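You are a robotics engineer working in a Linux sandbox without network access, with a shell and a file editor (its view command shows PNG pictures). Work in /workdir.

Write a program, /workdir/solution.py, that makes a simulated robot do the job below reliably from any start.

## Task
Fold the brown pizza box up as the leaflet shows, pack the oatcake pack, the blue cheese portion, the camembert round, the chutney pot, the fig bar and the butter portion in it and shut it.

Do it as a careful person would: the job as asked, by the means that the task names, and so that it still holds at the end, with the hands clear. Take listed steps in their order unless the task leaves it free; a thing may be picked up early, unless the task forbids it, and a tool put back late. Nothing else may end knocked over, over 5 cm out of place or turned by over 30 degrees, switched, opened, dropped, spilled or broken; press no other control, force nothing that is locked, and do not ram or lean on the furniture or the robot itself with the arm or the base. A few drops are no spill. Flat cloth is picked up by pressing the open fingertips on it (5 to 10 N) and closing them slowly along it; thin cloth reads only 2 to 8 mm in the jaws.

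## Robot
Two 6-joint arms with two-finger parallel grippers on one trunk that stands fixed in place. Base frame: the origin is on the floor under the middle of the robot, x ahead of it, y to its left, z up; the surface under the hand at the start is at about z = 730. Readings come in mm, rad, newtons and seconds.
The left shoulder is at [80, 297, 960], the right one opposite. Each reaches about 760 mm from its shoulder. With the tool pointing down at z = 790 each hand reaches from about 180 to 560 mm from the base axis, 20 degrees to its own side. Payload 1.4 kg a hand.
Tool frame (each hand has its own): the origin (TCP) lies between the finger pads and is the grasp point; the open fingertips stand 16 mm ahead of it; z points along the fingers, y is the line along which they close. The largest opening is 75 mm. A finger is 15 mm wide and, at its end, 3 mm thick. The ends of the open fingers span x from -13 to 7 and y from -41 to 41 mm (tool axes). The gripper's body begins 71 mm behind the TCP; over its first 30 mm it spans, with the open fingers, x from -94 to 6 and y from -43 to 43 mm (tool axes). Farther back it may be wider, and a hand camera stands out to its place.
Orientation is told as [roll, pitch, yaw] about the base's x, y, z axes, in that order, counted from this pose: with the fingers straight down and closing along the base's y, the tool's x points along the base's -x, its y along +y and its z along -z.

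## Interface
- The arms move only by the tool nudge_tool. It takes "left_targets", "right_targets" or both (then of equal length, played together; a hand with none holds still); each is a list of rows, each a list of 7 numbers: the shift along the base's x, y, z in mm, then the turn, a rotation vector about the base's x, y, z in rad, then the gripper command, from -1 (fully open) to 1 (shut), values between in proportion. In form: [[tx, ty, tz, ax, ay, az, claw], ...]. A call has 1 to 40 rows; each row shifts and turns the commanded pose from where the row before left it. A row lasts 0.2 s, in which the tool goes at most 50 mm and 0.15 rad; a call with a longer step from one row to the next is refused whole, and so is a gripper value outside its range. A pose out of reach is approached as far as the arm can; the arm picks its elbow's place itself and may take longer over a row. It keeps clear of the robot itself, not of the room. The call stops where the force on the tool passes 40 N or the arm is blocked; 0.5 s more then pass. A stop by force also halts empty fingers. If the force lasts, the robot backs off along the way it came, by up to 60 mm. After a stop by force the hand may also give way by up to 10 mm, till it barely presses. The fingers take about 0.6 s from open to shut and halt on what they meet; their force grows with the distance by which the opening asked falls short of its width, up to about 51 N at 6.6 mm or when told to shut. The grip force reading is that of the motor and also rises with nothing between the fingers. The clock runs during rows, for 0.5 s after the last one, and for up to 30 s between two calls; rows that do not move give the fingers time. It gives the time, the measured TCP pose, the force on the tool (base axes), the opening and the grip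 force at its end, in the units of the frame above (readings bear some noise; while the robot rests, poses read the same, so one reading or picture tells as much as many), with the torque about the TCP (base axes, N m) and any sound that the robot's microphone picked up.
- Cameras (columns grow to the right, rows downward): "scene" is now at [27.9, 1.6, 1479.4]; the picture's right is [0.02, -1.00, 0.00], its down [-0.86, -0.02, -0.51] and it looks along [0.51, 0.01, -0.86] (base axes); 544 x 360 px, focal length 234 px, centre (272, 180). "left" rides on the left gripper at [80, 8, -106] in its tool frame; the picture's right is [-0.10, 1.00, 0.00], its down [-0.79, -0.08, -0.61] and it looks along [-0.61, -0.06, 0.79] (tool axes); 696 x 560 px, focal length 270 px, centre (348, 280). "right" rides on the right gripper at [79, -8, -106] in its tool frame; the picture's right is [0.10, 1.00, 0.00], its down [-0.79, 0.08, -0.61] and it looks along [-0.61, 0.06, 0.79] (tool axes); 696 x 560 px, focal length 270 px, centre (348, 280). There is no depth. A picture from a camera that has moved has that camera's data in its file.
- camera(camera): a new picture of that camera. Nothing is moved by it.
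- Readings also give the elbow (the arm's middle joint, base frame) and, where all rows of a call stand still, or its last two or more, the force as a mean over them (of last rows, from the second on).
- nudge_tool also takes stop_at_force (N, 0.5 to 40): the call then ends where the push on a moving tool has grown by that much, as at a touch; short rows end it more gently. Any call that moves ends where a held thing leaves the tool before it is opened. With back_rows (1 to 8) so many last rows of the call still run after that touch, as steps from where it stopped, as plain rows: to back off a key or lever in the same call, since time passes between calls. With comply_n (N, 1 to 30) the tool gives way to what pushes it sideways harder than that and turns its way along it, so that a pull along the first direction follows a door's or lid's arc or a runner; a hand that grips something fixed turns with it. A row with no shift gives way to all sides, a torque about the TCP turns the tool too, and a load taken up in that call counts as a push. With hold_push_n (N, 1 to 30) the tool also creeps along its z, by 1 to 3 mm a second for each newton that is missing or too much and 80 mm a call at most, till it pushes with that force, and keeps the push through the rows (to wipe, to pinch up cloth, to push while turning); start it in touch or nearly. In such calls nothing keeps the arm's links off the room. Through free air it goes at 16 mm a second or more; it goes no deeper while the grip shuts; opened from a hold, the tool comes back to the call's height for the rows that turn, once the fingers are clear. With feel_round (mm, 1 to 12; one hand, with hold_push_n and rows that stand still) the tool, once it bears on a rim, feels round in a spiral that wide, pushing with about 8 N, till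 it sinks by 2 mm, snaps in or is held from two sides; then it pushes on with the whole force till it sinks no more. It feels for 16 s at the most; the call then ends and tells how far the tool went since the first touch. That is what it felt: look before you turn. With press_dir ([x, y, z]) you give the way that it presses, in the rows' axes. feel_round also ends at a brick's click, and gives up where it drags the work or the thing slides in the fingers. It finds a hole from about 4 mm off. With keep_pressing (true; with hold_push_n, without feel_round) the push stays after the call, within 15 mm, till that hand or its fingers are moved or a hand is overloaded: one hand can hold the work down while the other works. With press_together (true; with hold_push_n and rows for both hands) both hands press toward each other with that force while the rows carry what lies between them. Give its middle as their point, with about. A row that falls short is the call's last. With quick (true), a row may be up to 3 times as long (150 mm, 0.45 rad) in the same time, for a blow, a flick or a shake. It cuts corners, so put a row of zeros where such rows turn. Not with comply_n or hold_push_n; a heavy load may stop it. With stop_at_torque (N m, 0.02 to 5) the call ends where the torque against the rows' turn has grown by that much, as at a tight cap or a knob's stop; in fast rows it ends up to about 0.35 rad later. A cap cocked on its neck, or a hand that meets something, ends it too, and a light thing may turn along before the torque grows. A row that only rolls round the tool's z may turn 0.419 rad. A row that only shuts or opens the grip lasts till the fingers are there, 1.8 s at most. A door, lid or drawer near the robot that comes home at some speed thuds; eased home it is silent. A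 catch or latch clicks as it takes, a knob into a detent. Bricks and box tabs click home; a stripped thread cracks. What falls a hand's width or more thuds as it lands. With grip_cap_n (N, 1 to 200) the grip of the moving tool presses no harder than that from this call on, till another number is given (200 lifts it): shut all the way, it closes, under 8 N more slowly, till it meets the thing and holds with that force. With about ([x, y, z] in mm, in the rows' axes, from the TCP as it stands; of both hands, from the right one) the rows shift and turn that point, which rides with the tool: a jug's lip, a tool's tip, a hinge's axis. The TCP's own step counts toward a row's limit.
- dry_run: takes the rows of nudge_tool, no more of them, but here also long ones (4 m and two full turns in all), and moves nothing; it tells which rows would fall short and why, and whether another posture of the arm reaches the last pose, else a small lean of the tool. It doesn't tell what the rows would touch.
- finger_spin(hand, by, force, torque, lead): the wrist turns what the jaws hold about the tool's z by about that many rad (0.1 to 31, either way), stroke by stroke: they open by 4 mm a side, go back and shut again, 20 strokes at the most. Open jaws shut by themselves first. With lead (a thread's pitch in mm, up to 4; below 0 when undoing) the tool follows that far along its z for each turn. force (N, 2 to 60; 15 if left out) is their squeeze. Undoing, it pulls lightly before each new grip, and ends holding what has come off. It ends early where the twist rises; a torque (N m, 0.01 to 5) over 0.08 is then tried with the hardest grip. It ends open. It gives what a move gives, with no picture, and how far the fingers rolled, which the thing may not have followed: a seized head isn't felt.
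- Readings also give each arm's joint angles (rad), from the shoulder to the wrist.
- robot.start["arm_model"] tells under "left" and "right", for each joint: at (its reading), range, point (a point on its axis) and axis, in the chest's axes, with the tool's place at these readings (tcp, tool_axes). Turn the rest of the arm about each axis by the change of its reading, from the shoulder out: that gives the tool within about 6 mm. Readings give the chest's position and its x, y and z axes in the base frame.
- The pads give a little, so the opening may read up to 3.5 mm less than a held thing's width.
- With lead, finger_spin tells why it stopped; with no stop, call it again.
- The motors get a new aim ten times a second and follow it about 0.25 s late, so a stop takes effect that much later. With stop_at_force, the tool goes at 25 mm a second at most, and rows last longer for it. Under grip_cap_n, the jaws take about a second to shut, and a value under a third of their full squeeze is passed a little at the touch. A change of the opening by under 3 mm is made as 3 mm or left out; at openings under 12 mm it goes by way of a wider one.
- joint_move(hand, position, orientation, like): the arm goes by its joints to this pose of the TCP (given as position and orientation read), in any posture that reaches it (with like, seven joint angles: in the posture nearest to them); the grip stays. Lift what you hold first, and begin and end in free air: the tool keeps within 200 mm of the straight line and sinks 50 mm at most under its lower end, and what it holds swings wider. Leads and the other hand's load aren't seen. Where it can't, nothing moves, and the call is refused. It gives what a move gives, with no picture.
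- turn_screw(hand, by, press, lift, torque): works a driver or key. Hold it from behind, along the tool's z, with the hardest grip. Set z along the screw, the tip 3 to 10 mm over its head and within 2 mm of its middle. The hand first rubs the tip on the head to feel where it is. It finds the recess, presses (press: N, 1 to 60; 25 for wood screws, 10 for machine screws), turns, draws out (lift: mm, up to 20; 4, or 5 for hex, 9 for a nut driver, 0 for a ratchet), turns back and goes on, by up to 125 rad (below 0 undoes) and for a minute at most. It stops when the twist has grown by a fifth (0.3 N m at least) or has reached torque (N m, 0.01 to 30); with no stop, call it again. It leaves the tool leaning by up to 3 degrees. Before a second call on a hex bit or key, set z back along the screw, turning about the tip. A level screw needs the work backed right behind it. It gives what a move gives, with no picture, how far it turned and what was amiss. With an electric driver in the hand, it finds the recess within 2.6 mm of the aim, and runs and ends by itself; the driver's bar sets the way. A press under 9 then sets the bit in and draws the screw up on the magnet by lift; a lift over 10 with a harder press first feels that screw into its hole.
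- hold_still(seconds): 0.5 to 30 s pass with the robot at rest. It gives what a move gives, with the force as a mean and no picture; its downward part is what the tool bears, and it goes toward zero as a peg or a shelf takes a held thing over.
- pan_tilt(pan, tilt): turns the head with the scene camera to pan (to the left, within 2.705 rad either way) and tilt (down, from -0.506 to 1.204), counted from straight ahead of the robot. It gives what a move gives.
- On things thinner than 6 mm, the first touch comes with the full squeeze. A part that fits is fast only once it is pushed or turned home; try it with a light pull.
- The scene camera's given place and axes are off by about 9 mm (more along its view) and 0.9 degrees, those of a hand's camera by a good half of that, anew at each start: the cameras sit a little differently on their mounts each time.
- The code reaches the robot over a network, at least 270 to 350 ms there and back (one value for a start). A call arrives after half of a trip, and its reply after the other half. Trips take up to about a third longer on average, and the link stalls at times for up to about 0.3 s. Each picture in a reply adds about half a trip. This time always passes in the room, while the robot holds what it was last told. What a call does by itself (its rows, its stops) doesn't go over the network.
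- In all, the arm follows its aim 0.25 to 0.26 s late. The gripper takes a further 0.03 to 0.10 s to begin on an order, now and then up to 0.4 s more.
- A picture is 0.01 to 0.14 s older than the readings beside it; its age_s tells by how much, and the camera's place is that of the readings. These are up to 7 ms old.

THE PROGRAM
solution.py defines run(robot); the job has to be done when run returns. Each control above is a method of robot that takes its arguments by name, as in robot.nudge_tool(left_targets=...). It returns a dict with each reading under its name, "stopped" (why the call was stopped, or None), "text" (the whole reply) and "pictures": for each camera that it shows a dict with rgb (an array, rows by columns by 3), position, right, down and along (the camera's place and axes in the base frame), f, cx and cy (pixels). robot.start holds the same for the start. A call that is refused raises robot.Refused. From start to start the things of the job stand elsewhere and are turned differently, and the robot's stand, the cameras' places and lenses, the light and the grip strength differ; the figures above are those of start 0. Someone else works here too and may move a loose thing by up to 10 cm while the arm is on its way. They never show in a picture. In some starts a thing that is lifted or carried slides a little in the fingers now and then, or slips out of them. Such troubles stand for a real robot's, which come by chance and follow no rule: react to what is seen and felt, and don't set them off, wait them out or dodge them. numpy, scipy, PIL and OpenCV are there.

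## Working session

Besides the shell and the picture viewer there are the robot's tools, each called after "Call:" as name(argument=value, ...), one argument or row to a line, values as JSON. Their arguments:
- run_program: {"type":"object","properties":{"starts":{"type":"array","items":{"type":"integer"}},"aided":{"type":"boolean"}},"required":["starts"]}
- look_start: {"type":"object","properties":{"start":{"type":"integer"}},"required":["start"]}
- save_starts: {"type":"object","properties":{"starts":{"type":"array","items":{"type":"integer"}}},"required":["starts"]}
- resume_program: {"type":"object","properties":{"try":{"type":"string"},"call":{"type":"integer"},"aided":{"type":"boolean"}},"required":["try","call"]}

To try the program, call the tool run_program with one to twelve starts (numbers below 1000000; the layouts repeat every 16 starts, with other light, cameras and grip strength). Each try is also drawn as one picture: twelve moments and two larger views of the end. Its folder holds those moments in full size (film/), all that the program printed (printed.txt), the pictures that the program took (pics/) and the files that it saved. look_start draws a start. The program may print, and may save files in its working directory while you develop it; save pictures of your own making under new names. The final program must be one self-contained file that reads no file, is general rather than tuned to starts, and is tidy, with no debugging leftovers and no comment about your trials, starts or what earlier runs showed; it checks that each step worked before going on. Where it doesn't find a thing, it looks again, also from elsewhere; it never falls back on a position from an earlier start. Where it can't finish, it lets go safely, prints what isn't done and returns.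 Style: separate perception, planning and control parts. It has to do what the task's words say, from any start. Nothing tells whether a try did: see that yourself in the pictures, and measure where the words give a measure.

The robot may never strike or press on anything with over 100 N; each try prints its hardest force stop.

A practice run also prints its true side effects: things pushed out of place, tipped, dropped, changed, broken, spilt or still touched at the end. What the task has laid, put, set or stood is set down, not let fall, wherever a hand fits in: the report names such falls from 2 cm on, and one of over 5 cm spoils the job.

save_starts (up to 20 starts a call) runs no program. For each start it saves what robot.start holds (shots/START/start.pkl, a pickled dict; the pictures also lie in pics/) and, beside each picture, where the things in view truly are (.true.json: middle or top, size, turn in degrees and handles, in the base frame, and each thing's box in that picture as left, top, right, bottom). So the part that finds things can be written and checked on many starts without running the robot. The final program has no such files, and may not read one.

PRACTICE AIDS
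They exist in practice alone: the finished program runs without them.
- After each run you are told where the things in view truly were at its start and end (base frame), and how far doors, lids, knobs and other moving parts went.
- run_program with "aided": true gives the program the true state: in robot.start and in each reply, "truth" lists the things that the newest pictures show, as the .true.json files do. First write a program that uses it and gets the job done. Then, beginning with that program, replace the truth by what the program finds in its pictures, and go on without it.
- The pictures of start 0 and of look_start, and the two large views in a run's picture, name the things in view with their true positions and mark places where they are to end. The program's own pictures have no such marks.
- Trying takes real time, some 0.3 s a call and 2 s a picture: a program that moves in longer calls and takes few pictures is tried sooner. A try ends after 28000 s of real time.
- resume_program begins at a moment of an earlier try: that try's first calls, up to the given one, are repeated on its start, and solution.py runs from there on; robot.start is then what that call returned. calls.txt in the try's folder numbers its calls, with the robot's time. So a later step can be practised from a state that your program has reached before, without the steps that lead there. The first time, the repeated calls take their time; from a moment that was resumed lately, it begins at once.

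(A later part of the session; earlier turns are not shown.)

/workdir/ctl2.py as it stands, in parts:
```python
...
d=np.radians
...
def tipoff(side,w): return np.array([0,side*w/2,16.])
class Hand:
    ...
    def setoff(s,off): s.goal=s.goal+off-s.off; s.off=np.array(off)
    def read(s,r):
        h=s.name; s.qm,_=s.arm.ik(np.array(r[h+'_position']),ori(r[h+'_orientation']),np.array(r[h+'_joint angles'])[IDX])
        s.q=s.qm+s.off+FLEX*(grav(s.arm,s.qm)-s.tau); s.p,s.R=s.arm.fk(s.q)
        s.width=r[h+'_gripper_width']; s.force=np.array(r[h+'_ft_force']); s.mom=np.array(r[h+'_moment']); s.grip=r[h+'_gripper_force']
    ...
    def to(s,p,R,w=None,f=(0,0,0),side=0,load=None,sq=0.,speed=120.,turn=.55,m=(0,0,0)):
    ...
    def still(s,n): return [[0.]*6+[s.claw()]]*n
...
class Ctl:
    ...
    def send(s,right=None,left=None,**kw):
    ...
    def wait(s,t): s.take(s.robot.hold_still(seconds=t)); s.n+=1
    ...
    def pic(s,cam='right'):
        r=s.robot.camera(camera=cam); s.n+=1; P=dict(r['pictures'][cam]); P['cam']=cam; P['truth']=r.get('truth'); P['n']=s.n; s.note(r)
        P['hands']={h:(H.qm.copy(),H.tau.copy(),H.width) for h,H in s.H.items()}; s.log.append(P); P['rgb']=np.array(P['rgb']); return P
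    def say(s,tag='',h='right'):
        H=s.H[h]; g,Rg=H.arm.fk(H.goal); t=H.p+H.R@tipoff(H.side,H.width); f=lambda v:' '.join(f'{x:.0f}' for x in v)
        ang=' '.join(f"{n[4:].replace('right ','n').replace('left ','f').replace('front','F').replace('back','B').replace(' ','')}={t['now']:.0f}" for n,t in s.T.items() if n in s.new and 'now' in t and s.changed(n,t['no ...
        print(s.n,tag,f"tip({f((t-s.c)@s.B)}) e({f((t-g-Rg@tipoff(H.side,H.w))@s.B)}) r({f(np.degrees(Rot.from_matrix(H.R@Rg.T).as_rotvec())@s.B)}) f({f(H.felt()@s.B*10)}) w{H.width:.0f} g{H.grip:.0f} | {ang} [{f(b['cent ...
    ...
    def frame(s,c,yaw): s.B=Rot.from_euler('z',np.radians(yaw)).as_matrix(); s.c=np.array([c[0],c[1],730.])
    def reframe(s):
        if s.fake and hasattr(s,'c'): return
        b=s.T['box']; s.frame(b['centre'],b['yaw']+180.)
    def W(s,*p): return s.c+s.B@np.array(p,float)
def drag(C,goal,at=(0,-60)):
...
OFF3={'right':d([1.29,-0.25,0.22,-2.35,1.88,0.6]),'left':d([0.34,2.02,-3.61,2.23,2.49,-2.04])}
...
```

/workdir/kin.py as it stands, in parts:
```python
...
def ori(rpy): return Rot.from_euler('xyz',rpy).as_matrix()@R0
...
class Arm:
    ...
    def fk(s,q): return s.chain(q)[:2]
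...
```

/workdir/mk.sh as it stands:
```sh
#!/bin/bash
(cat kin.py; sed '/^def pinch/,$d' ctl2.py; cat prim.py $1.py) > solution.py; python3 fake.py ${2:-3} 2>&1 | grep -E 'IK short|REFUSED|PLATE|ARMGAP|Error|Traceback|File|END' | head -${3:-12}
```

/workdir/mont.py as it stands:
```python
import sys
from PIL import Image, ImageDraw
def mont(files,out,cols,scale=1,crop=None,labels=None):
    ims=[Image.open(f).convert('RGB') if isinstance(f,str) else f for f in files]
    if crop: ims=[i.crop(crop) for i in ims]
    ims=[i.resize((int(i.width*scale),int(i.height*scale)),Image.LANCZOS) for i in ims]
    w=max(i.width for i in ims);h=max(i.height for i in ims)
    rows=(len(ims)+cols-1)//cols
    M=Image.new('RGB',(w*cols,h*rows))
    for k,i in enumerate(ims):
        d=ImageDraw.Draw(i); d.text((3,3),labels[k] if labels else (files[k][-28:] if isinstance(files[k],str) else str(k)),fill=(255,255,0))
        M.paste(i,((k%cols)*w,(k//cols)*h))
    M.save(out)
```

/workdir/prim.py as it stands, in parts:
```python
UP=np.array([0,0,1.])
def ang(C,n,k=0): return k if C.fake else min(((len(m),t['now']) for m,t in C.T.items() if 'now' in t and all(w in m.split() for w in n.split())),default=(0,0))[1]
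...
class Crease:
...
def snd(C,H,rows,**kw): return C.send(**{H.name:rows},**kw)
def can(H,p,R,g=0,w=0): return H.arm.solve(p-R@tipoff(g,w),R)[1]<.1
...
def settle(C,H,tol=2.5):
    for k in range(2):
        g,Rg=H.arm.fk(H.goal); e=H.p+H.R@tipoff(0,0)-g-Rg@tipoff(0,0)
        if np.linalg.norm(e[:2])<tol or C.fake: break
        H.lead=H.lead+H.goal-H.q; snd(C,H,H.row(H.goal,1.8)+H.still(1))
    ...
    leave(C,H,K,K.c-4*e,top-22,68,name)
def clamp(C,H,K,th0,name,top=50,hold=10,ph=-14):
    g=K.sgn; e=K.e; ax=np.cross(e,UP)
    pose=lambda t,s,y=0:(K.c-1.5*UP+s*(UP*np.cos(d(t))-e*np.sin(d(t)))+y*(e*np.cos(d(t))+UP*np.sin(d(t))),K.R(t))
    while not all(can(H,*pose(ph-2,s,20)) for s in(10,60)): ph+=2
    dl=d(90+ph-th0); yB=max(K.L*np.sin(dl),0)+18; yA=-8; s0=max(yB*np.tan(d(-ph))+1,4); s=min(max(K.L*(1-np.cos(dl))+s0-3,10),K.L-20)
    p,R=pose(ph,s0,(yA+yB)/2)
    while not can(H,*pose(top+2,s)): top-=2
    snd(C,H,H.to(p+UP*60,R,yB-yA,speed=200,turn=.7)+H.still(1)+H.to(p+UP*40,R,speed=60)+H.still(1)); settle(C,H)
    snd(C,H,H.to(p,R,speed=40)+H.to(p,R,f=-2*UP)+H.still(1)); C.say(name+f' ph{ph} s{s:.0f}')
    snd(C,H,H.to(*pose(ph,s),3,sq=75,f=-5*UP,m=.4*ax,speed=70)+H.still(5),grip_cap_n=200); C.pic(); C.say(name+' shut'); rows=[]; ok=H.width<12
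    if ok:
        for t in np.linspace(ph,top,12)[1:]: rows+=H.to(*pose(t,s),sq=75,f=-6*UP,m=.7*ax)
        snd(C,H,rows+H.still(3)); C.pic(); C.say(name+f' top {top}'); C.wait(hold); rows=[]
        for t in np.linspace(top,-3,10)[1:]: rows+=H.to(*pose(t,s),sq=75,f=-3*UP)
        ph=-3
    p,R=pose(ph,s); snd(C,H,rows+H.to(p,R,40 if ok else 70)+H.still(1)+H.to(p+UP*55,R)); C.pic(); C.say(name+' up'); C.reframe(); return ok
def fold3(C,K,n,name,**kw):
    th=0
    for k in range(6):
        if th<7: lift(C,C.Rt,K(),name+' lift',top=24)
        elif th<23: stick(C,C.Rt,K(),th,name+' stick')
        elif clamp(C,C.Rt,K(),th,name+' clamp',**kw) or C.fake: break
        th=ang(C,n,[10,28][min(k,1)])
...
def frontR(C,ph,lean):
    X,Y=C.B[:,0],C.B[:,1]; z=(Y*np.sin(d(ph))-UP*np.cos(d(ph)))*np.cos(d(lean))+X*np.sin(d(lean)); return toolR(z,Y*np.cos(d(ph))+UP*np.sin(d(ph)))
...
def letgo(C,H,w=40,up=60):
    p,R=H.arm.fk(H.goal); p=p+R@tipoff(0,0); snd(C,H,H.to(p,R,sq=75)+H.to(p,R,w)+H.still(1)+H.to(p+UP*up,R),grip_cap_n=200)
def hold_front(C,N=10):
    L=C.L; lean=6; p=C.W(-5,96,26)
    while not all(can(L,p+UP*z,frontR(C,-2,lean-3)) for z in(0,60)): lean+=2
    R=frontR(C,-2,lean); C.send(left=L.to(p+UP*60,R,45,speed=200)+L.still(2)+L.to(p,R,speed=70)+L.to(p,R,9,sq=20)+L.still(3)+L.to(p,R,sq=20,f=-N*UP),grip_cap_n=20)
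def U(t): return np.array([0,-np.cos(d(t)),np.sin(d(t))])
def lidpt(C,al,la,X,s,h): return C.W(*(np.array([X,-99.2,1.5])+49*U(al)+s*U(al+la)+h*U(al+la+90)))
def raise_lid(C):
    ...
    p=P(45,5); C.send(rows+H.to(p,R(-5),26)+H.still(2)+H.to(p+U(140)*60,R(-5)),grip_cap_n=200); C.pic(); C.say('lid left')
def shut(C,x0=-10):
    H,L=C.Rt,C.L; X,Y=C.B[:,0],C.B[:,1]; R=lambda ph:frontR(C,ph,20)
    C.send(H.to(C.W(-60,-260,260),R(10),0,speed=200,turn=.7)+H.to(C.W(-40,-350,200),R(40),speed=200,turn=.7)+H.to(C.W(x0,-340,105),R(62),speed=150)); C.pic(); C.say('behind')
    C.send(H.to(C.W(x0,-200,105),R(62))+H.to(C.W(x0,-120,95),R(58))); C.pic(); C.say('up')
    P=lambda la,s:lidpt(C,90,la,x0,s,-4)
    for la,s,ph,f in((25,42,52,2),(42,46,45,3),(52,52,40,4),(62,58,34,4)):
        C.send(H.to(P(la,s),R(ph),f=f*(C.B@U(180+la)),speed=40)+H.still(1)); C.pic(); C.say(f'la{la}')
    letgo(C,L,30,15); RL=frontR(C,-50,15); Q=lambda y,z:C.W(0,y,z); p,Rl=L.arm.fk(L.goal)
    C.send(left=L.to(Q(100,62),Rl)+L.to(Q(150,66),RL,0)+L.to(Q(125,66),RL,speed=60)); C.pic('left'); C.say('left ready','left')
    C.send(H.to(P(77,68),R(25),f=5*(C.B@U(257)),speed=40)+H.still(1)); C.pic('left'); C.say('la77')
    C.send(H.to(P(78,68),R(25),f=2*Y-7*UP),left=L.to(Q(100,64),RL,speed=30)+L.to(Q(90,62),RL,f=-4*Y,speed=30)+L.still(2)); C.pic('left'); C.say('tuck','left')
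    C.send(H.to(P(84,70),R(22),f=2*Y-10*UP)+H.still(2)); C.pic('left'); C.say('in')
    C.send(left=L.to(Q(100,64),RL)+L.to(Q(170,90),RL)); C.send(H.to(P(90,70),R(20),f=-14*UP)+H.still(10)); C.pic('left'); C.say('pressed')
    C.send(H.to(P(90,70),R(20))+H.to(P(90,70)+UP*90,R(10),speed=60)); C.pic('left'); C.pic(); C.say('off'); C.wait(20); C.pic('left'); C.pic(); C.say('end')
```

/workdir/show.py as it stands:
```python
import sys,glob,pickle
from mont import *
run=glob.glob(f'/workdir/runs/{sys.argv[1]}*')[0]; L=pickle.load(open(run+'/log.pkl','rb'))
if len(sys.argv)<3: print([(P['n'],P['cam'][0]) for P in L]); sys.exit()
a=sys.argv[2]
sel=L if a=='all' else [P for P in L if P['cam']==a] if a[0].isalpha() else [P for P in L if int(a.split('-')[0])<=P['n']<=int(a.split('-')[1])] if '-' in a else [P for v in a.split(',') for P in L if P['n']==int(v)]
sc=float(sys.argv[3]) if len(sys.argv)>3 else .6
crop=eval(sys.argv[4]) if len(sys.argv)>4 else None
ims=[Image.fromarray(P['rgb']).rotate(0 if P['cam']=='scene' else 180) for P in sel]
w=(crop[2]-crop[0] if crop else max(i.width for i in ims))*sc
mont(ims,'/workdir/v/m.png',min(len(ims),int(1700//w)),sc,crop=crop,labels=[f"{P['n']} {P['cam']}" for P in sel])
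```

Call:
resume_program(
  try="047_start3",
  call=268,
  aided=true,
)

```text
start 3: the program ran to its end; ended at 758 s after 57 calls; force stops 2, the hardest at 40 N; side effects: graze lid is still touched; picture: runs/048_start3/film.png
truly, at the start (base frame, mm): brown pizza box middle [419.0, -136.0, 731.0], turned -179.0 degrees; oatcake pack middle [337.0, 185.0, 743.0], turned -85.0 degrees; brown pizza box inside top [419.0, -138.0, 733.0], turned -179.0 degrees; blue cheese portion middle [343.0, 109.0, 742.0], turned -85.0 degrees; camembert round middle [422.0, 192.0, 743.0], turned -85.0 degrees; chutney pot middle [428.0, 117.0, 743.0], turned -85.0 degrees; fig bar middle [506.0, 200.0, 742.0], turned -85.0 degrees; butter portion middle [513.0, 124.0, 742.0], turned -85.0 degrees; brown pizza box right front ear middle [297.0, -14.0, 731.0], turned to -0.0 degrees (shut 90.0, open 0.0); brown pizza box right side middle [300.0, -139.0, 731.0], turned to 0.0 degrees (shut 90.0, open 0.0); brown pizza box front wall middle [415.0, -12.0, 731.0], turned to -0.0 degrees (shut 90.0, open 0.0); brown pizza box wall top middle [415.0, 15.0, 731.0], turned to -0.0 degrees (shut 90.0, open 0.0); brown pizza box inner wall middle [414.0, 43.0, 731.0], turned to 0.0 degrees (shut 90.0, open 0.0); brown pizza box right back ear middle [303.0, -262.0, 731.0], turned to 0.0 degrees (shut 90.0, open 0.0); steel tray middle [425.0, 154.0, 736.0], turned -85.0 degrees; brown pizza box left front ear middle [534.0, -8.0, 731.0], turned to -0.0 degrees (shut 90.0, open 0.0)
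truly, at the end (base frame, mm): brown pizza box middle [438.0, -46.0, 731.0], turned 170.0 degrees; oatcake pack middle [337.0, 185.0, 743.0], turned -85.0 degrees; brown pizza box inside top [438.0, -48.0, 733.0], turned 170.0 degrees; blue cheese portion middle [343.0, 109.0, 742.0], turned -85.0 degrees; camembert round middle [422.0, 192.0, 743.0], turned -85.0 degrees; chutney pot middle [428.0, 117.0, 743.0], turned -85.0 degrees; fig bar middle [506.0, 200.0, 742.0], turned -85.0 degrees; butter portion middle [513.0, 124.0, 742.0], turned -85.0 degrees; brown pizza box lid middle [420.0, -151.0, 871.0], turned to 27.2 degrees (shut 90.0, open 0.0); brown pizza box wall top middle [454.0, 48.0, 781.0], turned to 83.5 degrees (shut 90.0, open 0.0); brown pizza box inner wall middle [453.0, 44.0, 757.0], turned to 95.6 degrees (shut 90.0, open 0.0); brown pizza box front wall middle [455.0, 51.0, 756.0], turned to 89.4 degrees (shut 90.0, open 0.0); brown pizza box right front ear middle [390.0, 59.0, 757.0], turned to 89.7 degrees (shut 90.0, open 0.0); brown pizza box right lid wing middle [331.0, -116.0, 872.0], turned to 77.8 degrees (shut 90.0, open 0.0); brown pizza box lid flap middle [425.0, -120.0, 964.0], turned to 84.1 degrees (shut 90.0, open 0.0); brown pizza box left lid wing middle [513.0, -147.0, 872.0], turned to 87.2 degrees (shut 90.0, open 0.0)
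truly, parts that move: brown pizza box right front ear turns from 90 (shut) to 0 (open) degrees: -0 at the start, -0 to 90 on the way, 89.7 at the end; brown pizza box right side turns from 90 (shut) to 0 (open) degrees: 0 at the start, 0 to 90.6 on the way, 89.2 at the end; brown pizza box front wall turns from 90 (shut) to 0 (open) degrees: -0 at the start, -0 to 90.5 on the way, 89.4 at the end; brown pizza box wall top turns from 90 (shut) to 0 (open) degrees: -0 at the start, -0 to 84.5 on the way, 83.5 at the end; brown pizza box inner wall turns from 90 (shut) to 0 (open) degrees: 0 at the start, 0 to 96.3 on the way, 95.6 at the end; brown pizza box right back ear turns from 90 (shut) to 0 (open) degrees: 0 at the start, 0 to 90.8 on the way, 89.3 at the end; brown pizza box left front ear turns from 90 (shut) to 0 (open) degrees: -0 at the start, -0 to 90 on the way, 90 at the end; brown pizza box back wall turns from 90 (shut) to 0 (open) degrees: 0.1 at the start, -0.2 to 90.6 on the way, 86.1 at the end
271 lwing ph-14 s19 tip(111 -256 5) e(0 1 -4) r(1 -0 0) f(-4 -1 -15) w54 g0 | flidwing=35 lidflap=85 fBear=82 walltop=84 Fwall=89 innerwall=95 nFear=90 nlidwing=82 fside=89 [383 -130 -6 t0]
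273 lwing shut tip(104 -256 19) e(10 1 -1) r(0 -2 -0) f(7 -1 -50) w2 g53 | flidwing=78 nBear=83 [390 -130 -6 t0]
275 lwing top 56 tip(72 -255 12) e(-2 2 -0) r(1 -0 0) f(21 -5 -46) w2 g53 | flidwing=146 [383 -127 -6 t0]
278 lwing up tip(93 -257 74) e(3 0 -2) r(0 -0 0) f(-4 3 27) w40 g0 | flidwing=88 [383 -130 -6 t0]
283 dragged tip(1 -51 61) e(2 2 -2) r(0 -0 1) f(-1 1 23) w75 g0 | nside=90 [414 -123 -7 t0]
288 wing held tip(-89 -299 19) e(3 1 -2) r(1 -1 -0) f(-7 -0 9) w3 g17 | nlidwing=88 [414 -126 -6 t1]
290 raised 45.0 tip(-88 -236 153) e(4 -6 -2) r(-2 -1 0) f(-16 28 44) w2 g17 | lid=8 fFear=90 [414 -126 -6 t5]
EXTRA 291 the right forearm leant on something, up to 5 N 
292 raised 100.0 tip(-91 -74 205) e(1 -21 8) r(-4 0 1) f(-16 59 35) w2 g18 | lid=2 [413 -124 -7 t4]
EXTRA 292 the right forearm leant on something, up to 4 N 
295 lid left tip(-96 -168 201) e(1 2 -3) r(1 0 1) f(-8 9 54) w26 g0 | lid=0 nlidwing=82 [415 -124 -7 t1]
297 behind tip(-8 -345 96) e(2 -5 -9) r(-2 -1 -0) f(-1 6 10) w0 g37 |  [415 -124 -7 t1]
299 up tip(-17 -122 93) e(-7 -2 -2) r(0 1 1) f(41 49 -26) w0 g37 | lid=5 Bwall=70 nBear=88 [416 -121 -6 t0]
301 la25 tip(-13 -87 87) e(-3 -2 -3) r(0 0 -0) f(9 41 -26) w0 g37 | lid=9 fBear=90 Bwall=90 nBear=90 [416 -121 -6 t0]
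303 la42 tip(-11 -75 85) e(-1 -4 -2) r(-0 -0 -0) f(5 52 -47) w0 g37 | lid=25 [416 -121 -6 t0]
305 la52 tip(-11 -67 81) e(-1 -6 -5) r(-1 1 -1) f(4 47 -40) w0 g37 | lid=40 [416 -121 -6 t0]
307 la62 tip(-11 -65 80) e(-1 -15 -2) r(-2 0 -2) f(25 93 -108) w0 g37 | lid=41 [416 -121 -6 t0]
310 left ready tip(1 127 59) e(1 2 -7) r(1 0 1) f(-3 -3 4) w0 g41 | lid=34 [416 -105 -7 t0]
312 la77 tip(-12 -33 73) e(-2 1 4) r(1 0 0) f(19 41 -127) w0 g37 | lid=41 [423 -84 -9 t0]
314 tuck tip(-2 77 66) e(-2 -13 4) r(-2 -0 -1) f(-5 -2 7) w0 g41 | nlidwing=80 [423 -83 -9 t0]
316 in tip(-8 -28 73) e(2 2 11) r(2 0 0) f(43 79 -246) w0 g37 |  [426 -78 -9 t0]
319 pressed tip(-10 -48 49) e(0 -19 -6) r(-4 0 -2) f(7 45 -202) w0 g36 | lid=22 Bwall=86 nlidwing=78 [426 -74 -9 t0]
322 off tip(-8 -32 143) e(2 -2 -1) r(0 -0 0) f(-13 -4 25) w0 g37 | lid=27 [438 -47 -10 t0]
325 end tip(-10 -32 145) e(0 -3 0) r(-0 -0 0) f(-6 2 13) w0 g36 |  [438 -46 -10 t0]
```

```bash
cd /workdir; python3 show.py 048 290,292,301,305,307,310,312,314,319,324 0.6
```

```text
(no output)
```

View /workdir/v/m.png

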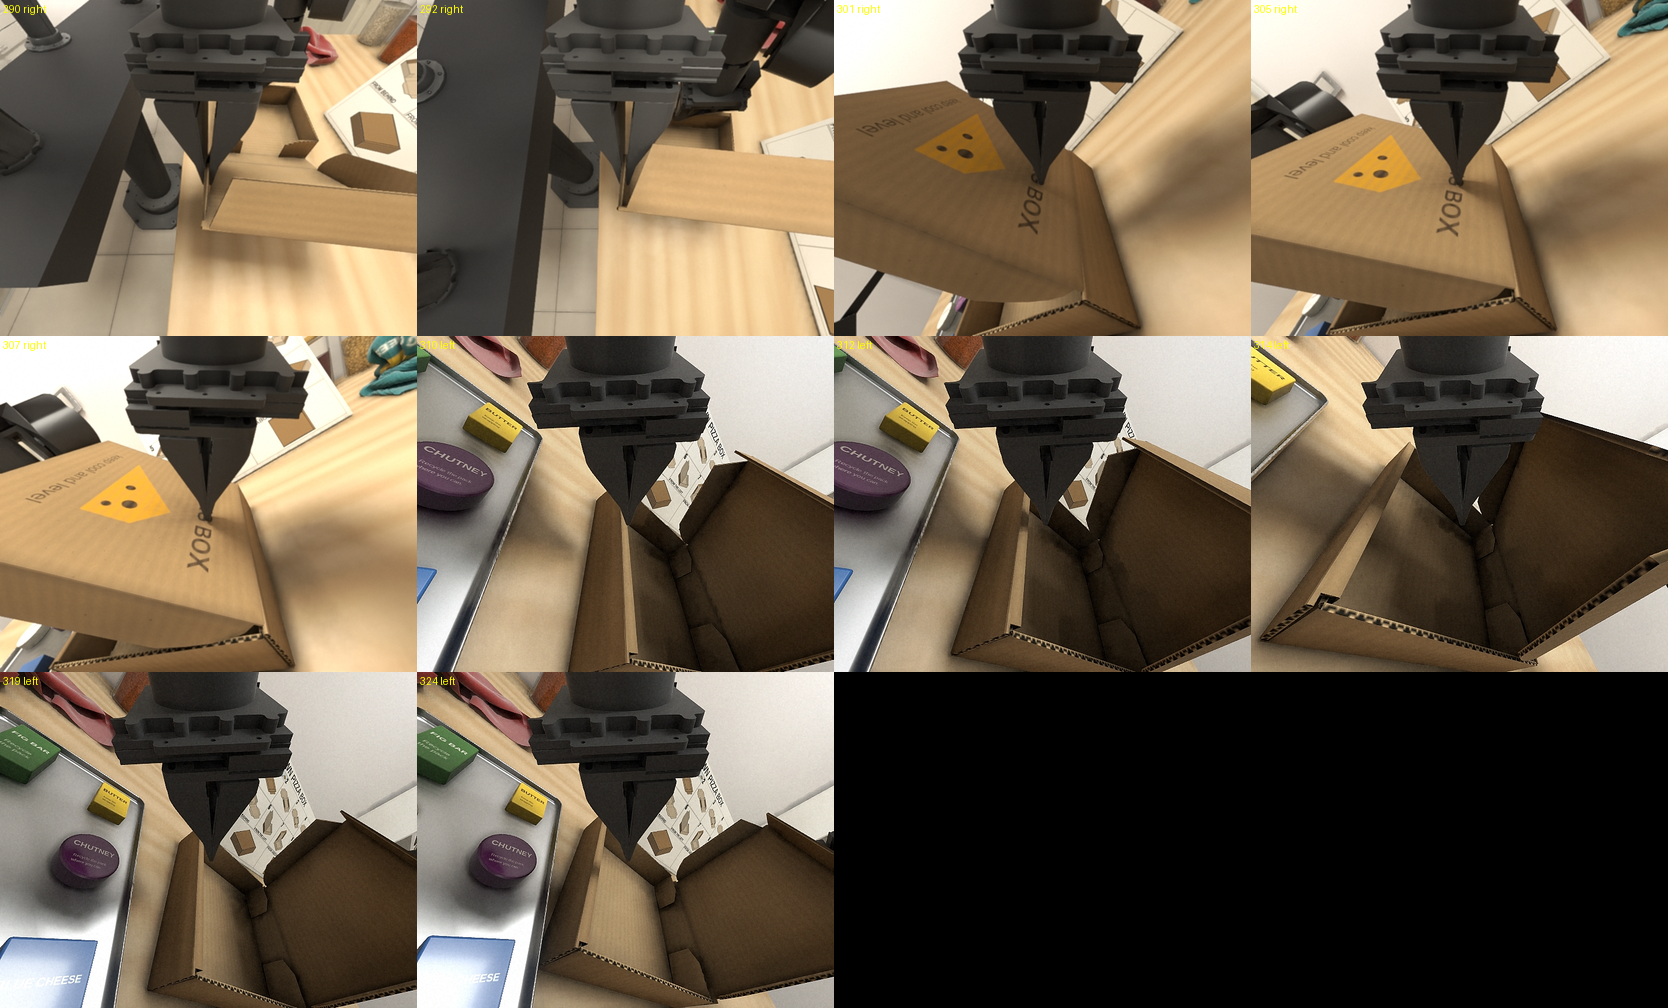

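```bash
cd /workdir
python3 - <<'E'
s=open('prim.py').read()
a=s.index('def clamp'); b=s.index('def fold3')
s=s[:a]+'''def clamp(C,H,K,th0,name,top=50,hold=10,ph=-14):
    g=K.sgn; e=K.e; ax=np.cross(e,UP); pull=np.zeros(3)
    pose=lambda t,s,y=0:(K.c-1.5*UP+pull*np.clip(t/(top-12),0,1)+s*(UP*np.cos(d(t))-e*np.sin(d(t)))+y*(e*np.cos(d(t))+UP*np.sin(d(t))),K.R(t))
    ph=max(ph,th0-92)
    while not all(can(H,*pose(ph-2,s,20)) for s in(10,60)): ph+=2
    dl=d(90+ph-th0); yB=max(K.L*np.sin(dl),0)+18; yA=-8 if th0<60 else -18; s0=max(yB*np.tan(d(-ph))+1,4); s=min(max(K.L*(1-np.cos(dl))+s0-3,10),K.L-20)
    if th0>60: s0=s=K.L-26
    p,R=pose(ph,s0,(yA+yB)/2)
    while not can(H,*pose(top+2,s)):
        if e[0]<-.5 and K.c[0]+pull[0]>245: pull[0]-=5
        else: top-=1
    snd(C,H,H.to(p+UP*60,R,yB-yA,speed=200,turn=.7)+H.still(1)+H.to(p+UP*40,R,speed=60)+H.still(1)); settle(C,H)
    snd(C,H,H.to(p,R,speed=40)+H.to(p,R,f=-2*UP)+H.still(1)); C.say(name+f' ph{ph} s{s:.0f} pull{pull[0]}')
    snd(C,H,H.to(*pose(ph,s),3,sq=75,f=-5*UP,m=.4*ax,speed=70)+H.still(5),grip_cap_n=200); C.pic(); C.say(name+' shut'); rows=[]; ok=1.2<H.width<12 or C.fake
    if ok:
        for t in np.linspace(ph,top,12)[1:]: rows+=H.to(*pose(t,s),sq=75,f=-6*UP,m=.7*ax)
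        snd(C,H,rows+H.still(3)); C.pic(); C.say(name+f' top {top}'); C.wait(hold); rows=[]
        for t in np.linspace(top,-3,10)[1:]: rows+=H.to(*pose(t,s),sq=75,f=-3*UP)
        ph=-3
    p,R=pose(ph,s); snd(C,H,rows+H.to(p,R,40 if ok else 70)+H.still(1)+H.to(p+UP*55,R)); C.pic(); C.say(name+' up'); C.reframe(); return ok
'''+s[b:]
s=s[:s.index('def shut')]+'''def backstop(C):
    L=C.L; R=frontR(C,-42,15); Q=lambda y,z:C.W(0,y,z); p,Rl=L.arm.fk(L.goal)
    C.send(left=L.to(Q(130,80),R,0)+L.to(Q(112,20),R,speed=80)+L.to(Q(106,1),R,speed=40)+L.to(Q(106,1),R,f=-12*UP-3*C.B[:,1]))
def shut(C,x0=-10):
    H,L=C.Rt,C.L; X,Y=C.B[:,0],C.B[:,1]; R=lambda ph:frontR(C,ph,20)
    C.send(H.to(C.W(-60,-260,260),R(10),0,speed=200,turn=.7)+H.to(C.W(-40,-350,200),R(40),speed=200,turn=.7)+H.to(C.W(x0,-340,115),R(62),speed=150))
    C.send(H.to(C.W(x0,-200,115),R(62))+H.to(C.W(x0,-120,102),R(58),f=3*Y-UP)); C.pic(); C.say('up'); C.reframe()
    P=lambda la,s:lidpt(C,90,la,x0,s,-4)
    for la,s,ph,f in((20,50,52,5),(40,54,45,5.5),(50,58,40,6),(62,64,34,6),(74,70,27,6)):
        C.send(H.to(P(la,s),R(ph),f=f*(C.B@U(180+la)),speed=40)+H.still(1)); C.pic(); C.say(f'la{la}'); C.reframe()
    if ang(C,'lid',70)<55: return
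    C.send(H.to(P(78,70),R(25),f=2*Y-9*UP)+H.still(2)); C.pic('left'); C.say('landed'); C.reframe()
    RL=frontR(C,-55,15); Q=lambda y,z:C.W(0,y,z)
    C.send(left=L.to(Q(108,3),frontR(C,-42,15))+L.to(Q(125,30),RL)+L.to(Q(120,64),RL,speed=60)+L.still(2)); C.pic('left'); C.say('left ready','left')
    for fl in(3,6,9):
        C.send(H.to(P(78,70),R(25),f=(fl*.7)*Y-10*UP),left=L.to(Q(96-fl,62),RL,f=-fl*Y,speed=30)+L.still(3)); C.pic('left'); C.say('tuck','left')
        if ang(C,'lid',70)>81: break
    C.send(left=L.to(Q(100,64),RL)+L.to(Q(170,90),RL),right=H.to(P(84,70),R(22),f=-11*UP)); C.pic('left'); C.say('in'); C.reframe()
    C.send(H.to(P(90,70),R(20),f=-16*UP)+H.still(10)); C.pic('left'); C.say('pressed'); C.wait(15)
    C.send(H.to(P(90,70),R(20))+H.to(P(90,70)+UP*90,R(10),speed=60)); C.pic('left'); C.pic(); C.say('off'); C.wait(20); C.pic('left'); C.pic(); C.say('end')
'''
open('prim.py','w').write(s)
E
cat > e32.py <<'E'
def run(robot):
    C=Ctl(robot,('048',277)); H=C.Rt; L=C.L
    if C.fake:
        H.setoff(OFF3['right']); L.setoff(OFF3['left']); C.frame((383,-130),-6)
    C.pic(); C.reframe(); C.send(H.to(C.W(0,-257,110),ori(d([0,0,60])),speed=200))
    clamp(C,H,Crease(C.W(-89.6,-257,3),-C.B[:,0],41.4,-1),82,'rwing',top=57)
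    C.send(H.to(C.W(0,-257,110),ori(d([0,0,60])),speed=200)+H.to(C.W(0,0,110),ori(d([0,0,0])),speed=200)); drag(C,np.array([412,-125.]),at=(0,-50))
    C.send(H.to(C.W(-60,-280,110),ori(d([0,0,60])),speed=200)); hold_front(C); C.pic('left'); C.reframe(); raise_lid(C); letgo(C,L,36,50); C.pic('left'); C.reframe(); backstop(C); shut(C)
E
./mk.sh e32 3
```

```text
PLATE 5 right 14
END 65 93.80000000000003
```

Call:
resume_program(
  try="048_start3",
  call=277,
  aided=true,
)

```text
start 3: the program ran to its end; ended at 757 s after 46 calls; force stops 0; side effects: graze front is still touched; graze back is still touched; graze lid is still touched; picture: runs/049_start3/film.png
truly, at the start (base frame, mm): brown pizza box middle [419.0, -136.0, 731.0], turned -179.0 degrees; oatcake pack middle [337.0, 185.0, 743.0], turned -85.0 degrees; brown pizza box inside top [419.0, -138.0, 733.0], turned -179.0 degrees; blue cheese portion middle [343.0, 109.0, 742.0], turned -85.0 degrees; camembert round middle [422.0, 192.0, 743.0], turned -85.0 degrees; chutney pot middle [428.0, 117.0, 743.0], turned -85.0 degrees; fig bar middle [506.0, 200.0, 742.0], turned -85.0 degrees; butter portion middle [513.0, 124.0, 742.0], turned -85.0 degrees; brown pizza box right front ear middle [297.0, -14.0, 731.0], turned to -0.0 degrees (shut 90.0, open 0.0); brown pizza box right side middle [300.0, -139.0, 731.0], turned to 0.0 degrees (shut 90.0, open 0.0); brown pizza box front wall middle [415.0, -12.0, 731.0], turned to -0.0 degrees (shut 90.0, open 0.0); brown pizza box wall top middle [415.0, 15.0, 731.0], turned to -0.0 degrees (shut 90.0, open 0.0); brown pizza box inner wall middle [414.0, 43.0, 731.0], turned to 0.0 degrees (shut 90.0, open 0.0);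 brown pizza box right back ear middle [303.0, -262.0, 731.0], turned to 0.0 degrees (shut 90.0, open 0.0); steel tray middle [425.0, 154.0, 736.0], turned -85.0 degrees; brown pizza box left front ear middle [534.0, -8.0, 731.0], turned to -0.0 degrees (shut 90.0, open 0.0)
truly, at the end (base frame, mm): brown pizza box middle [366.0, -105.0, 731.0], turned 144.0 degrees; oatcake pack middle [337.0, 185.0, 743.0], turned -85.0 degrees; brown pizza box inside top [365.0, -107.0, 733.0], turned 144.0 degrees; blue cheese portion middle [343.0, 109.0, 742.0], turned -85.0 degrees; camembert round middle [422.0, 192.0, 743.0], turned -85.0 degrees; chutney pot middle [428.0, 117.0, 743.0], turned -85.0 degrees; fig bar middle [506.0, 200.0, 742.0], turned -85.0 degrees; butter portion middle [513.0, 124.0, 742.0], turned -85.0 degrees; brown pizza box front wall middle [424.0, -25.0, 756.0], turned to 89.5 degrees (shut 90.0, open 0.0); brown pizza box inner wall middle [420.0, -31.0, 757.0], turned to 95.6 degrees (shut 90.0, open 0.0); brown pizza box back wall middle [308.0, -185.0, 756.0], turned to 91.0 degrees (shut 90.0, open 0.0); brown pizza box wall top middle [422.0, -28.0, 781.0], turned to 83.5 degrees (shut 90.0, open 0.0); brown pizza box right front ear middle [369.0, 10.0, 756.0], turned to 89.6 degrees (shut 90.0, open 0.0); brown pizza box right back ear middle [259.0, -138.0, 756.0], turned to 104.2 degrees (shut 90.0, open 0.0); brown pizza box lid middle [335.0, -149.0, 863.0], turned to 27.5 degrees (shut 90.0, open 0.0); brown pizza box left back ear middle [369.0, -217.0, 756.0], turned to 104.2 degrees (shut 90.0, open 0.0)
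truly, parts that move: brown pizza box right front ear turns from 90 (shut) to 0 (open) degrees: -0 at the start, -0 to 90 on the way, 89.6 at the end; brown pizza box right side turns from 90 (shut) to 0 (open) degrees: 0 at the start, 0 to 90.1 on the way, 89.8 at the end; brown pizza box front wall turns from 90 (shut) to 0 (open) degrees: -0 at the start, -0 to 90.5 on the way, 89.5 at the end; brown pizza box wall top turns from 90 (shut) to 0 (open) degrees: -0 at the start, -0 to 84.3 on the way, 83.5 at the end; brown pizza box inner wall turns from 90 (shut) to 0 (open) degrees: 0 at the start, 0 to 96.3 on the way, 95.6 at the end; brown pizza box right back ear turns from 90 (shut) to 0 (open) degrees: 0 at the start, 0 to 104.2 on the way, 104.2 at the end; brown pizza box left front ear turns from 90 (shut) to 0 (open) degrees: -0 at the start, -0 to 90 on the way, 90 at the end; brown pizza box left lid wing turns from 90 (shut) to 0 (open) degrees: 35.3 at the start, 35.3 to 146.6 on the way, 87.3 at the end
283 rwing ph-10 s15 pull-15.0 tip(-105 -256 12) e(-12 1 -4) r(0 2 -0) f(5 2 -11) w37 g1 | flidwing=87 lidflap=85 walltop=84 nlidwing=79 nBear=83 [383 -130 -6 t0]
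285 rwing shut tip(-104 -256 12) e(-12 1 -5) r(1 2 -1) f(-19 11 3) w2 g53 | nlidwing=82 [369 -128 -7 t0]
EXTRA 286 the right forearm leant on something, up to 4 N 
287 rwing top 57 tip(-91 -257 7) e(0 2 -3) r(-0 -1 -0) f(-13 -4 -28) w2 g53 | flidwing=99 nlidwing=146 [367 -128 -6 t0]
290 rwing up tip(-89 -257 74) e(2 -0 2) r(-0 -1 0) f(-3 -1 8) w40 g0 | flidwing=87 nlidwing=87 [368 -125 -5 t0]
295 dragged tip(5 -50 61) e(1 1 -2) r(0 -0 1) f(-2 -1 36) w74 g0 | fBear=79 nside=90 innerwall=95 fside=89 Fwall=89 [410 -123 -7 t0]
300 wing held tip(-88 -300 21) e(4 0 -1) r(1 -1 0) f(-5 -1 -4) w3 g18 | nFear=90 [411 -126 -6 t0]
302 raised 45.0 tip(-90 -235 155) e(2 -5 0) r(-2 -1 0) f(-10 18 21) w2 g18 | lid=16 fFear=90 [411 -125 -7 t6]
304 raised 100.0 tip(-98 -74 205) e(-6 -21 8) r(-5 1 1) f(-2 40 0) w2 g18 | lid=39 [407 -120 -9 t7]
307 lid left tip(-97 -170 201) e(-1 1 -3) r(1 0 1) f(-10 17 80) w26 g0 | nlidwing=86 [414 -126 -5 t1]
IK short right [ 374.4 -463.8  845. ] 3.0
313 up tip(-25 -116 100) e(-15 4 -2) r(1 2 1) f(39 52 -26) w0 g39 | lid=25 fBear=84 Bwall=32 nBear=85 [405 -114 -13 t17]
315 la20 tip(-17 -85 100) e(-7 1 1) r(1 1 1) f(30 88 -53) w0 g39 | lid=24 fBear=90 Bwall=88 nBear=90 [394 -113 -20 t16]
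317 la40 tip(-0 -88 86) e(10 -20 -8) r(-4 -2 -3) f(27 185 -138) w0 g39 | fBear=96 Bwall=91 nBear=96 [392 -114 -20 t11]
319 la50 tip(-11 -92 69) e(-1 -35 -22) r(-8 1 -4) f(25 185 -153) w0 g39 | fBear=101 nBear=101 [383 -112 -25 t5]
321 la62 tip(-33 -95 51) e(-23 -50 -33) r(-11 5 -1) f(19 144 -146) w0 g39 | lid=28 [366 -106 -36 t0]
323 la74 tip(1 -95 50) e(11 -62 -23) r(-14 -3 -2) f(-24 115 -128) w0 g39 | fBear=104 nBear=104 [366 -105 -36 t0]
```

```bash
cd /workdir; python3 show.py 049 287,302,304,307,313,315,317,321 0.6; ls runs/049_start3/film | head -20
```

```text
00_615s.png
01_615s.png
02_648s.png
03_648s.png
04_648s.png
05_686s.png
06_686s.png
07_723s.png
08_723s.png
09_723s.png
10_757s.png
11_757s.png
```

View /workdir/v/m.png

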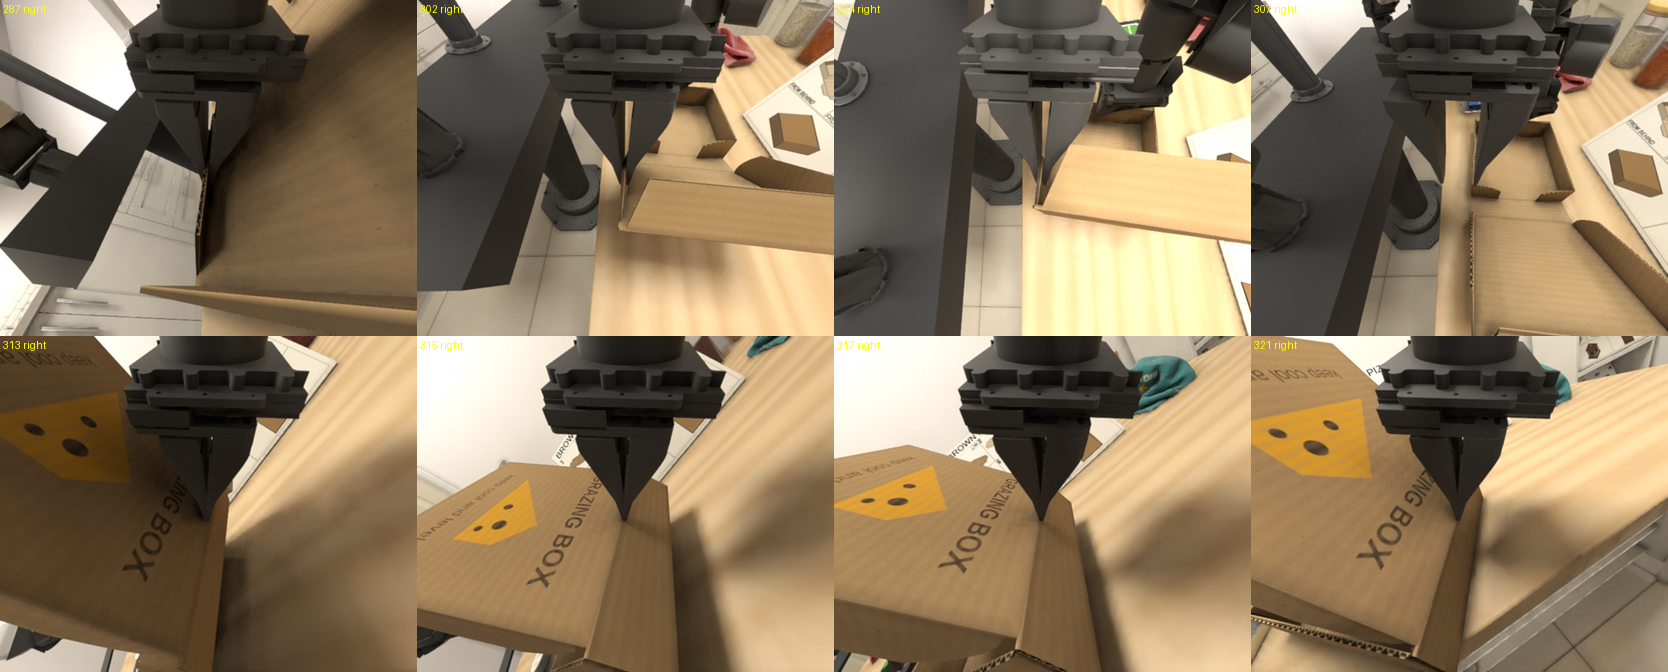

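View /workdir/runs/049_start3/film.png

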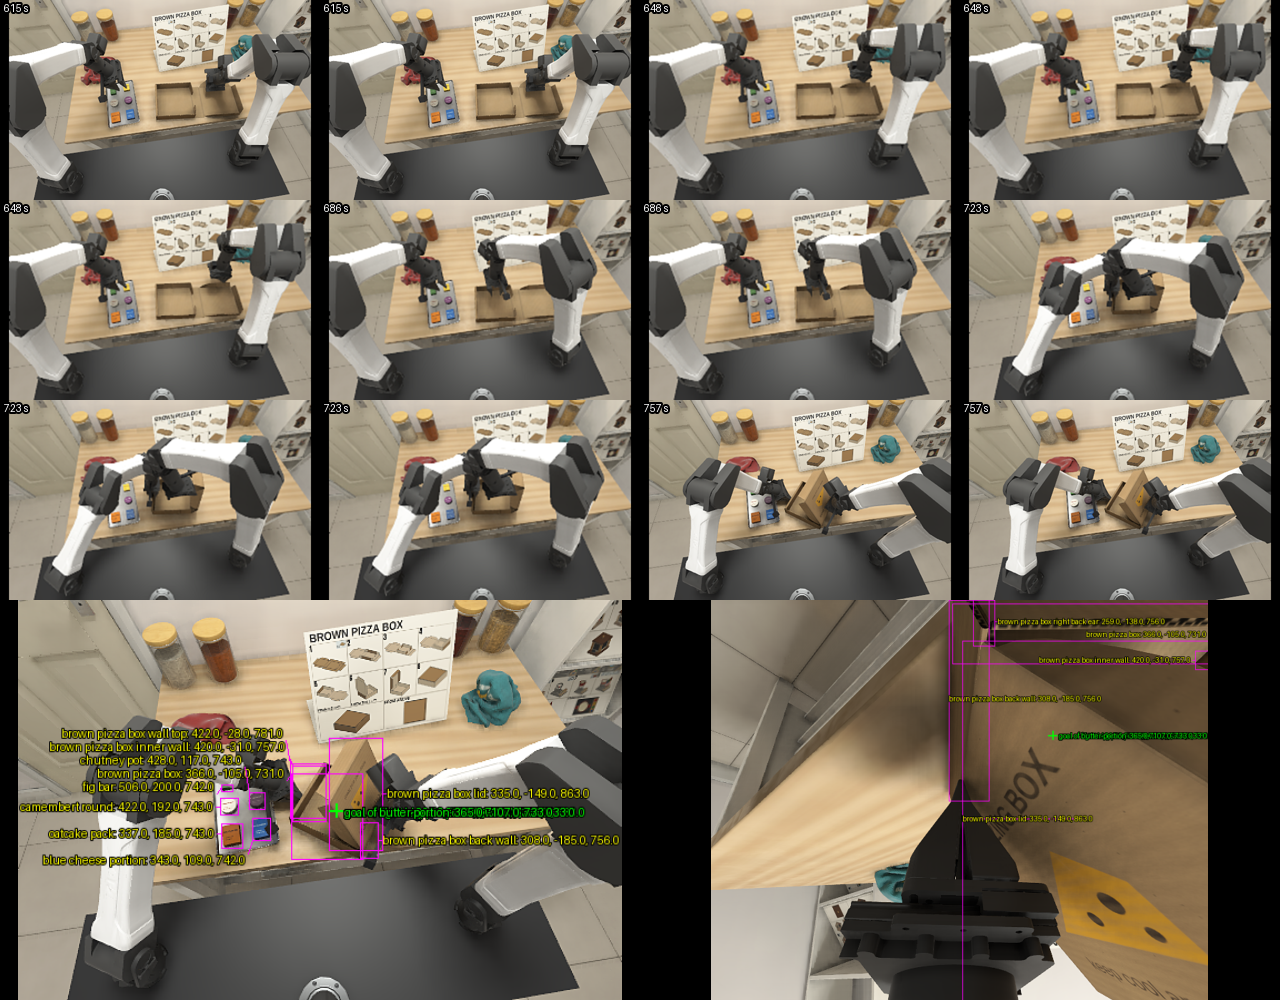

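```bash
cd /workdir
python3 - <<'E'
s=open('prim.py').read()
s=s[:s.index('def backstop')]+'''def shut(C,x0=-10):
    H,L=C.Rt,C.L; X,Y=C.B[:,0],C.B[:,1]; R=lambda ph:frontR(C,ph,20); pl,Rl=L.arm.fk(L.goal); pl=pl+Rl@tipoff(0,0)
    C.send(left=L.to(pl,Rl,sq=75,f=-10*UP)+L.still(3),grip_cap_n=200)
    C.send(H.to(C.W(-60,-260,260),R(10),0,speed=200,turn=.7)+H.to(C.W(-40,-350,200),R(40),speed=200,turn=.7)+H.to(C.W(x0-10,-330,110),R(62),speed=150))
    C.send(H.to(C.W(x0,-200,108),R(62))+H.to(C.W(x0,-120,98),R(58),f=3*Y-UP),left=L.still(6)+L.to(pl,Rl,sq=75,f=-10*UP-2*Y,m=.3*X,speed=1)); C.pic(); C.say('up'); C.reframe()
    P=lambda la,s:lidpt(C,90,la,x0,s,-4)
    for la,s,ph,fy,fz in((20,48,52,4.5,3),(38,48,45,3,6)):
        C.send(H.to(P(la,s),R(ph),f=fy*Y-fz*UP,speed=40)+H.still(1)); C.pic(); C.say(f'la{la}'); C.reframe()
    RL=frontR(C,-55,15); Q=lambda y,z:C.W(0,y,z)
    C.send(left=L.to(pl,Rl,sq=75)+L.to(pl+Y*6,Rl,28)+L.still(1)+L.to(Q(106,60),Rl)+L.to(Q(135,62),RL,0)+L.to(Q(112,42),RL,speed=60)+L.to(Q(102,42),RL,speed=30)); C.pic('left'); C.say('left ready','left'); C.reframe()
    for la,s,ph,fy,fz in((52,48,38,3,8),(64,50,32,2.5,9),(74,52,27,2,10)):
        C.send(H.to(P(la,s),R(ph),f=fy*Y-fz*UP,speed=40)+H.still(1)); C.pic(); C.say(f'la{la}'); C.reframe()
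    if ang(C,'lid',70)<55: return
    C.send(H.to(P(78,54),R(25),f=2*Y-12*UP)+H.still(2)); C.pic('left'); C.say('landed'); C.reframe()
    C.send(left=L.to(Q(118,50),RL)+L.to(Q(116,64),RL,speed=60)+L.still(2)); C.pic('left'); C.say('left ready','left')
    for fl in(3,6,9):
        C.send(H.to(P(78,54),R(25),f=(fl*.7)*Y-13*UP),left=L.to(Q(96-fl,62),RL,f=-fl*Y,speed=30)+L.still(3)); C.pic('left'); C.say('tuck','left')
        if ang(C,'lid',70)>81: break
    C.send(left=L.to(Q(100,64),RL)+L.to(Q(170,90),RL),right=H.to(P(84,54),R(22),f=-14*UP)); C.pic('left'); C.say('in'); C.reframe()
    C.send(H.to(P(90,54),R(20),f=-18*UP)+H.still(10)); C.pic('left'); C.say('pressed'); C.wait(15)
    C.send(H.to(P(90,54),R(20))+H.to(P(90,54)+UP*90,R(10),speed=60)); C.pic('left'); C.pic(); C.say('off'); C.wait(20); C.pic('left'); C.pic(); C.say('end')
'''
s=s.replace(",m=.3*X,speed=1)",",m=.3*X)")
open('prim.py','w').write(s)
E
cat > e32.py <<'E'
def run(robot):
    C=Ctl(robot,('049',306)); H=C.Rt; L=C.L
    if C.fake:
        H.setoff(OFF3['right']); L.setoff(OFF3['left']); C.frame((414,-126),-5); hold_front(C)
    C.pic(); C.reframe(); shut(C)
E
./mk.sh e32 3; grep -n "^30[4-8]" runs/049_start3/calls.txt | cut -c1-120
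```

```text
ARMGAP 1 -22
ARMGAP 3 -22
END 39 44.0
304:304 717.6 s camera
305:305 722.6 s hold_still
306:306 727.7 s nudge_tool
307:307 728.0 s camera
308:308 731.2 s nudge_tool
```

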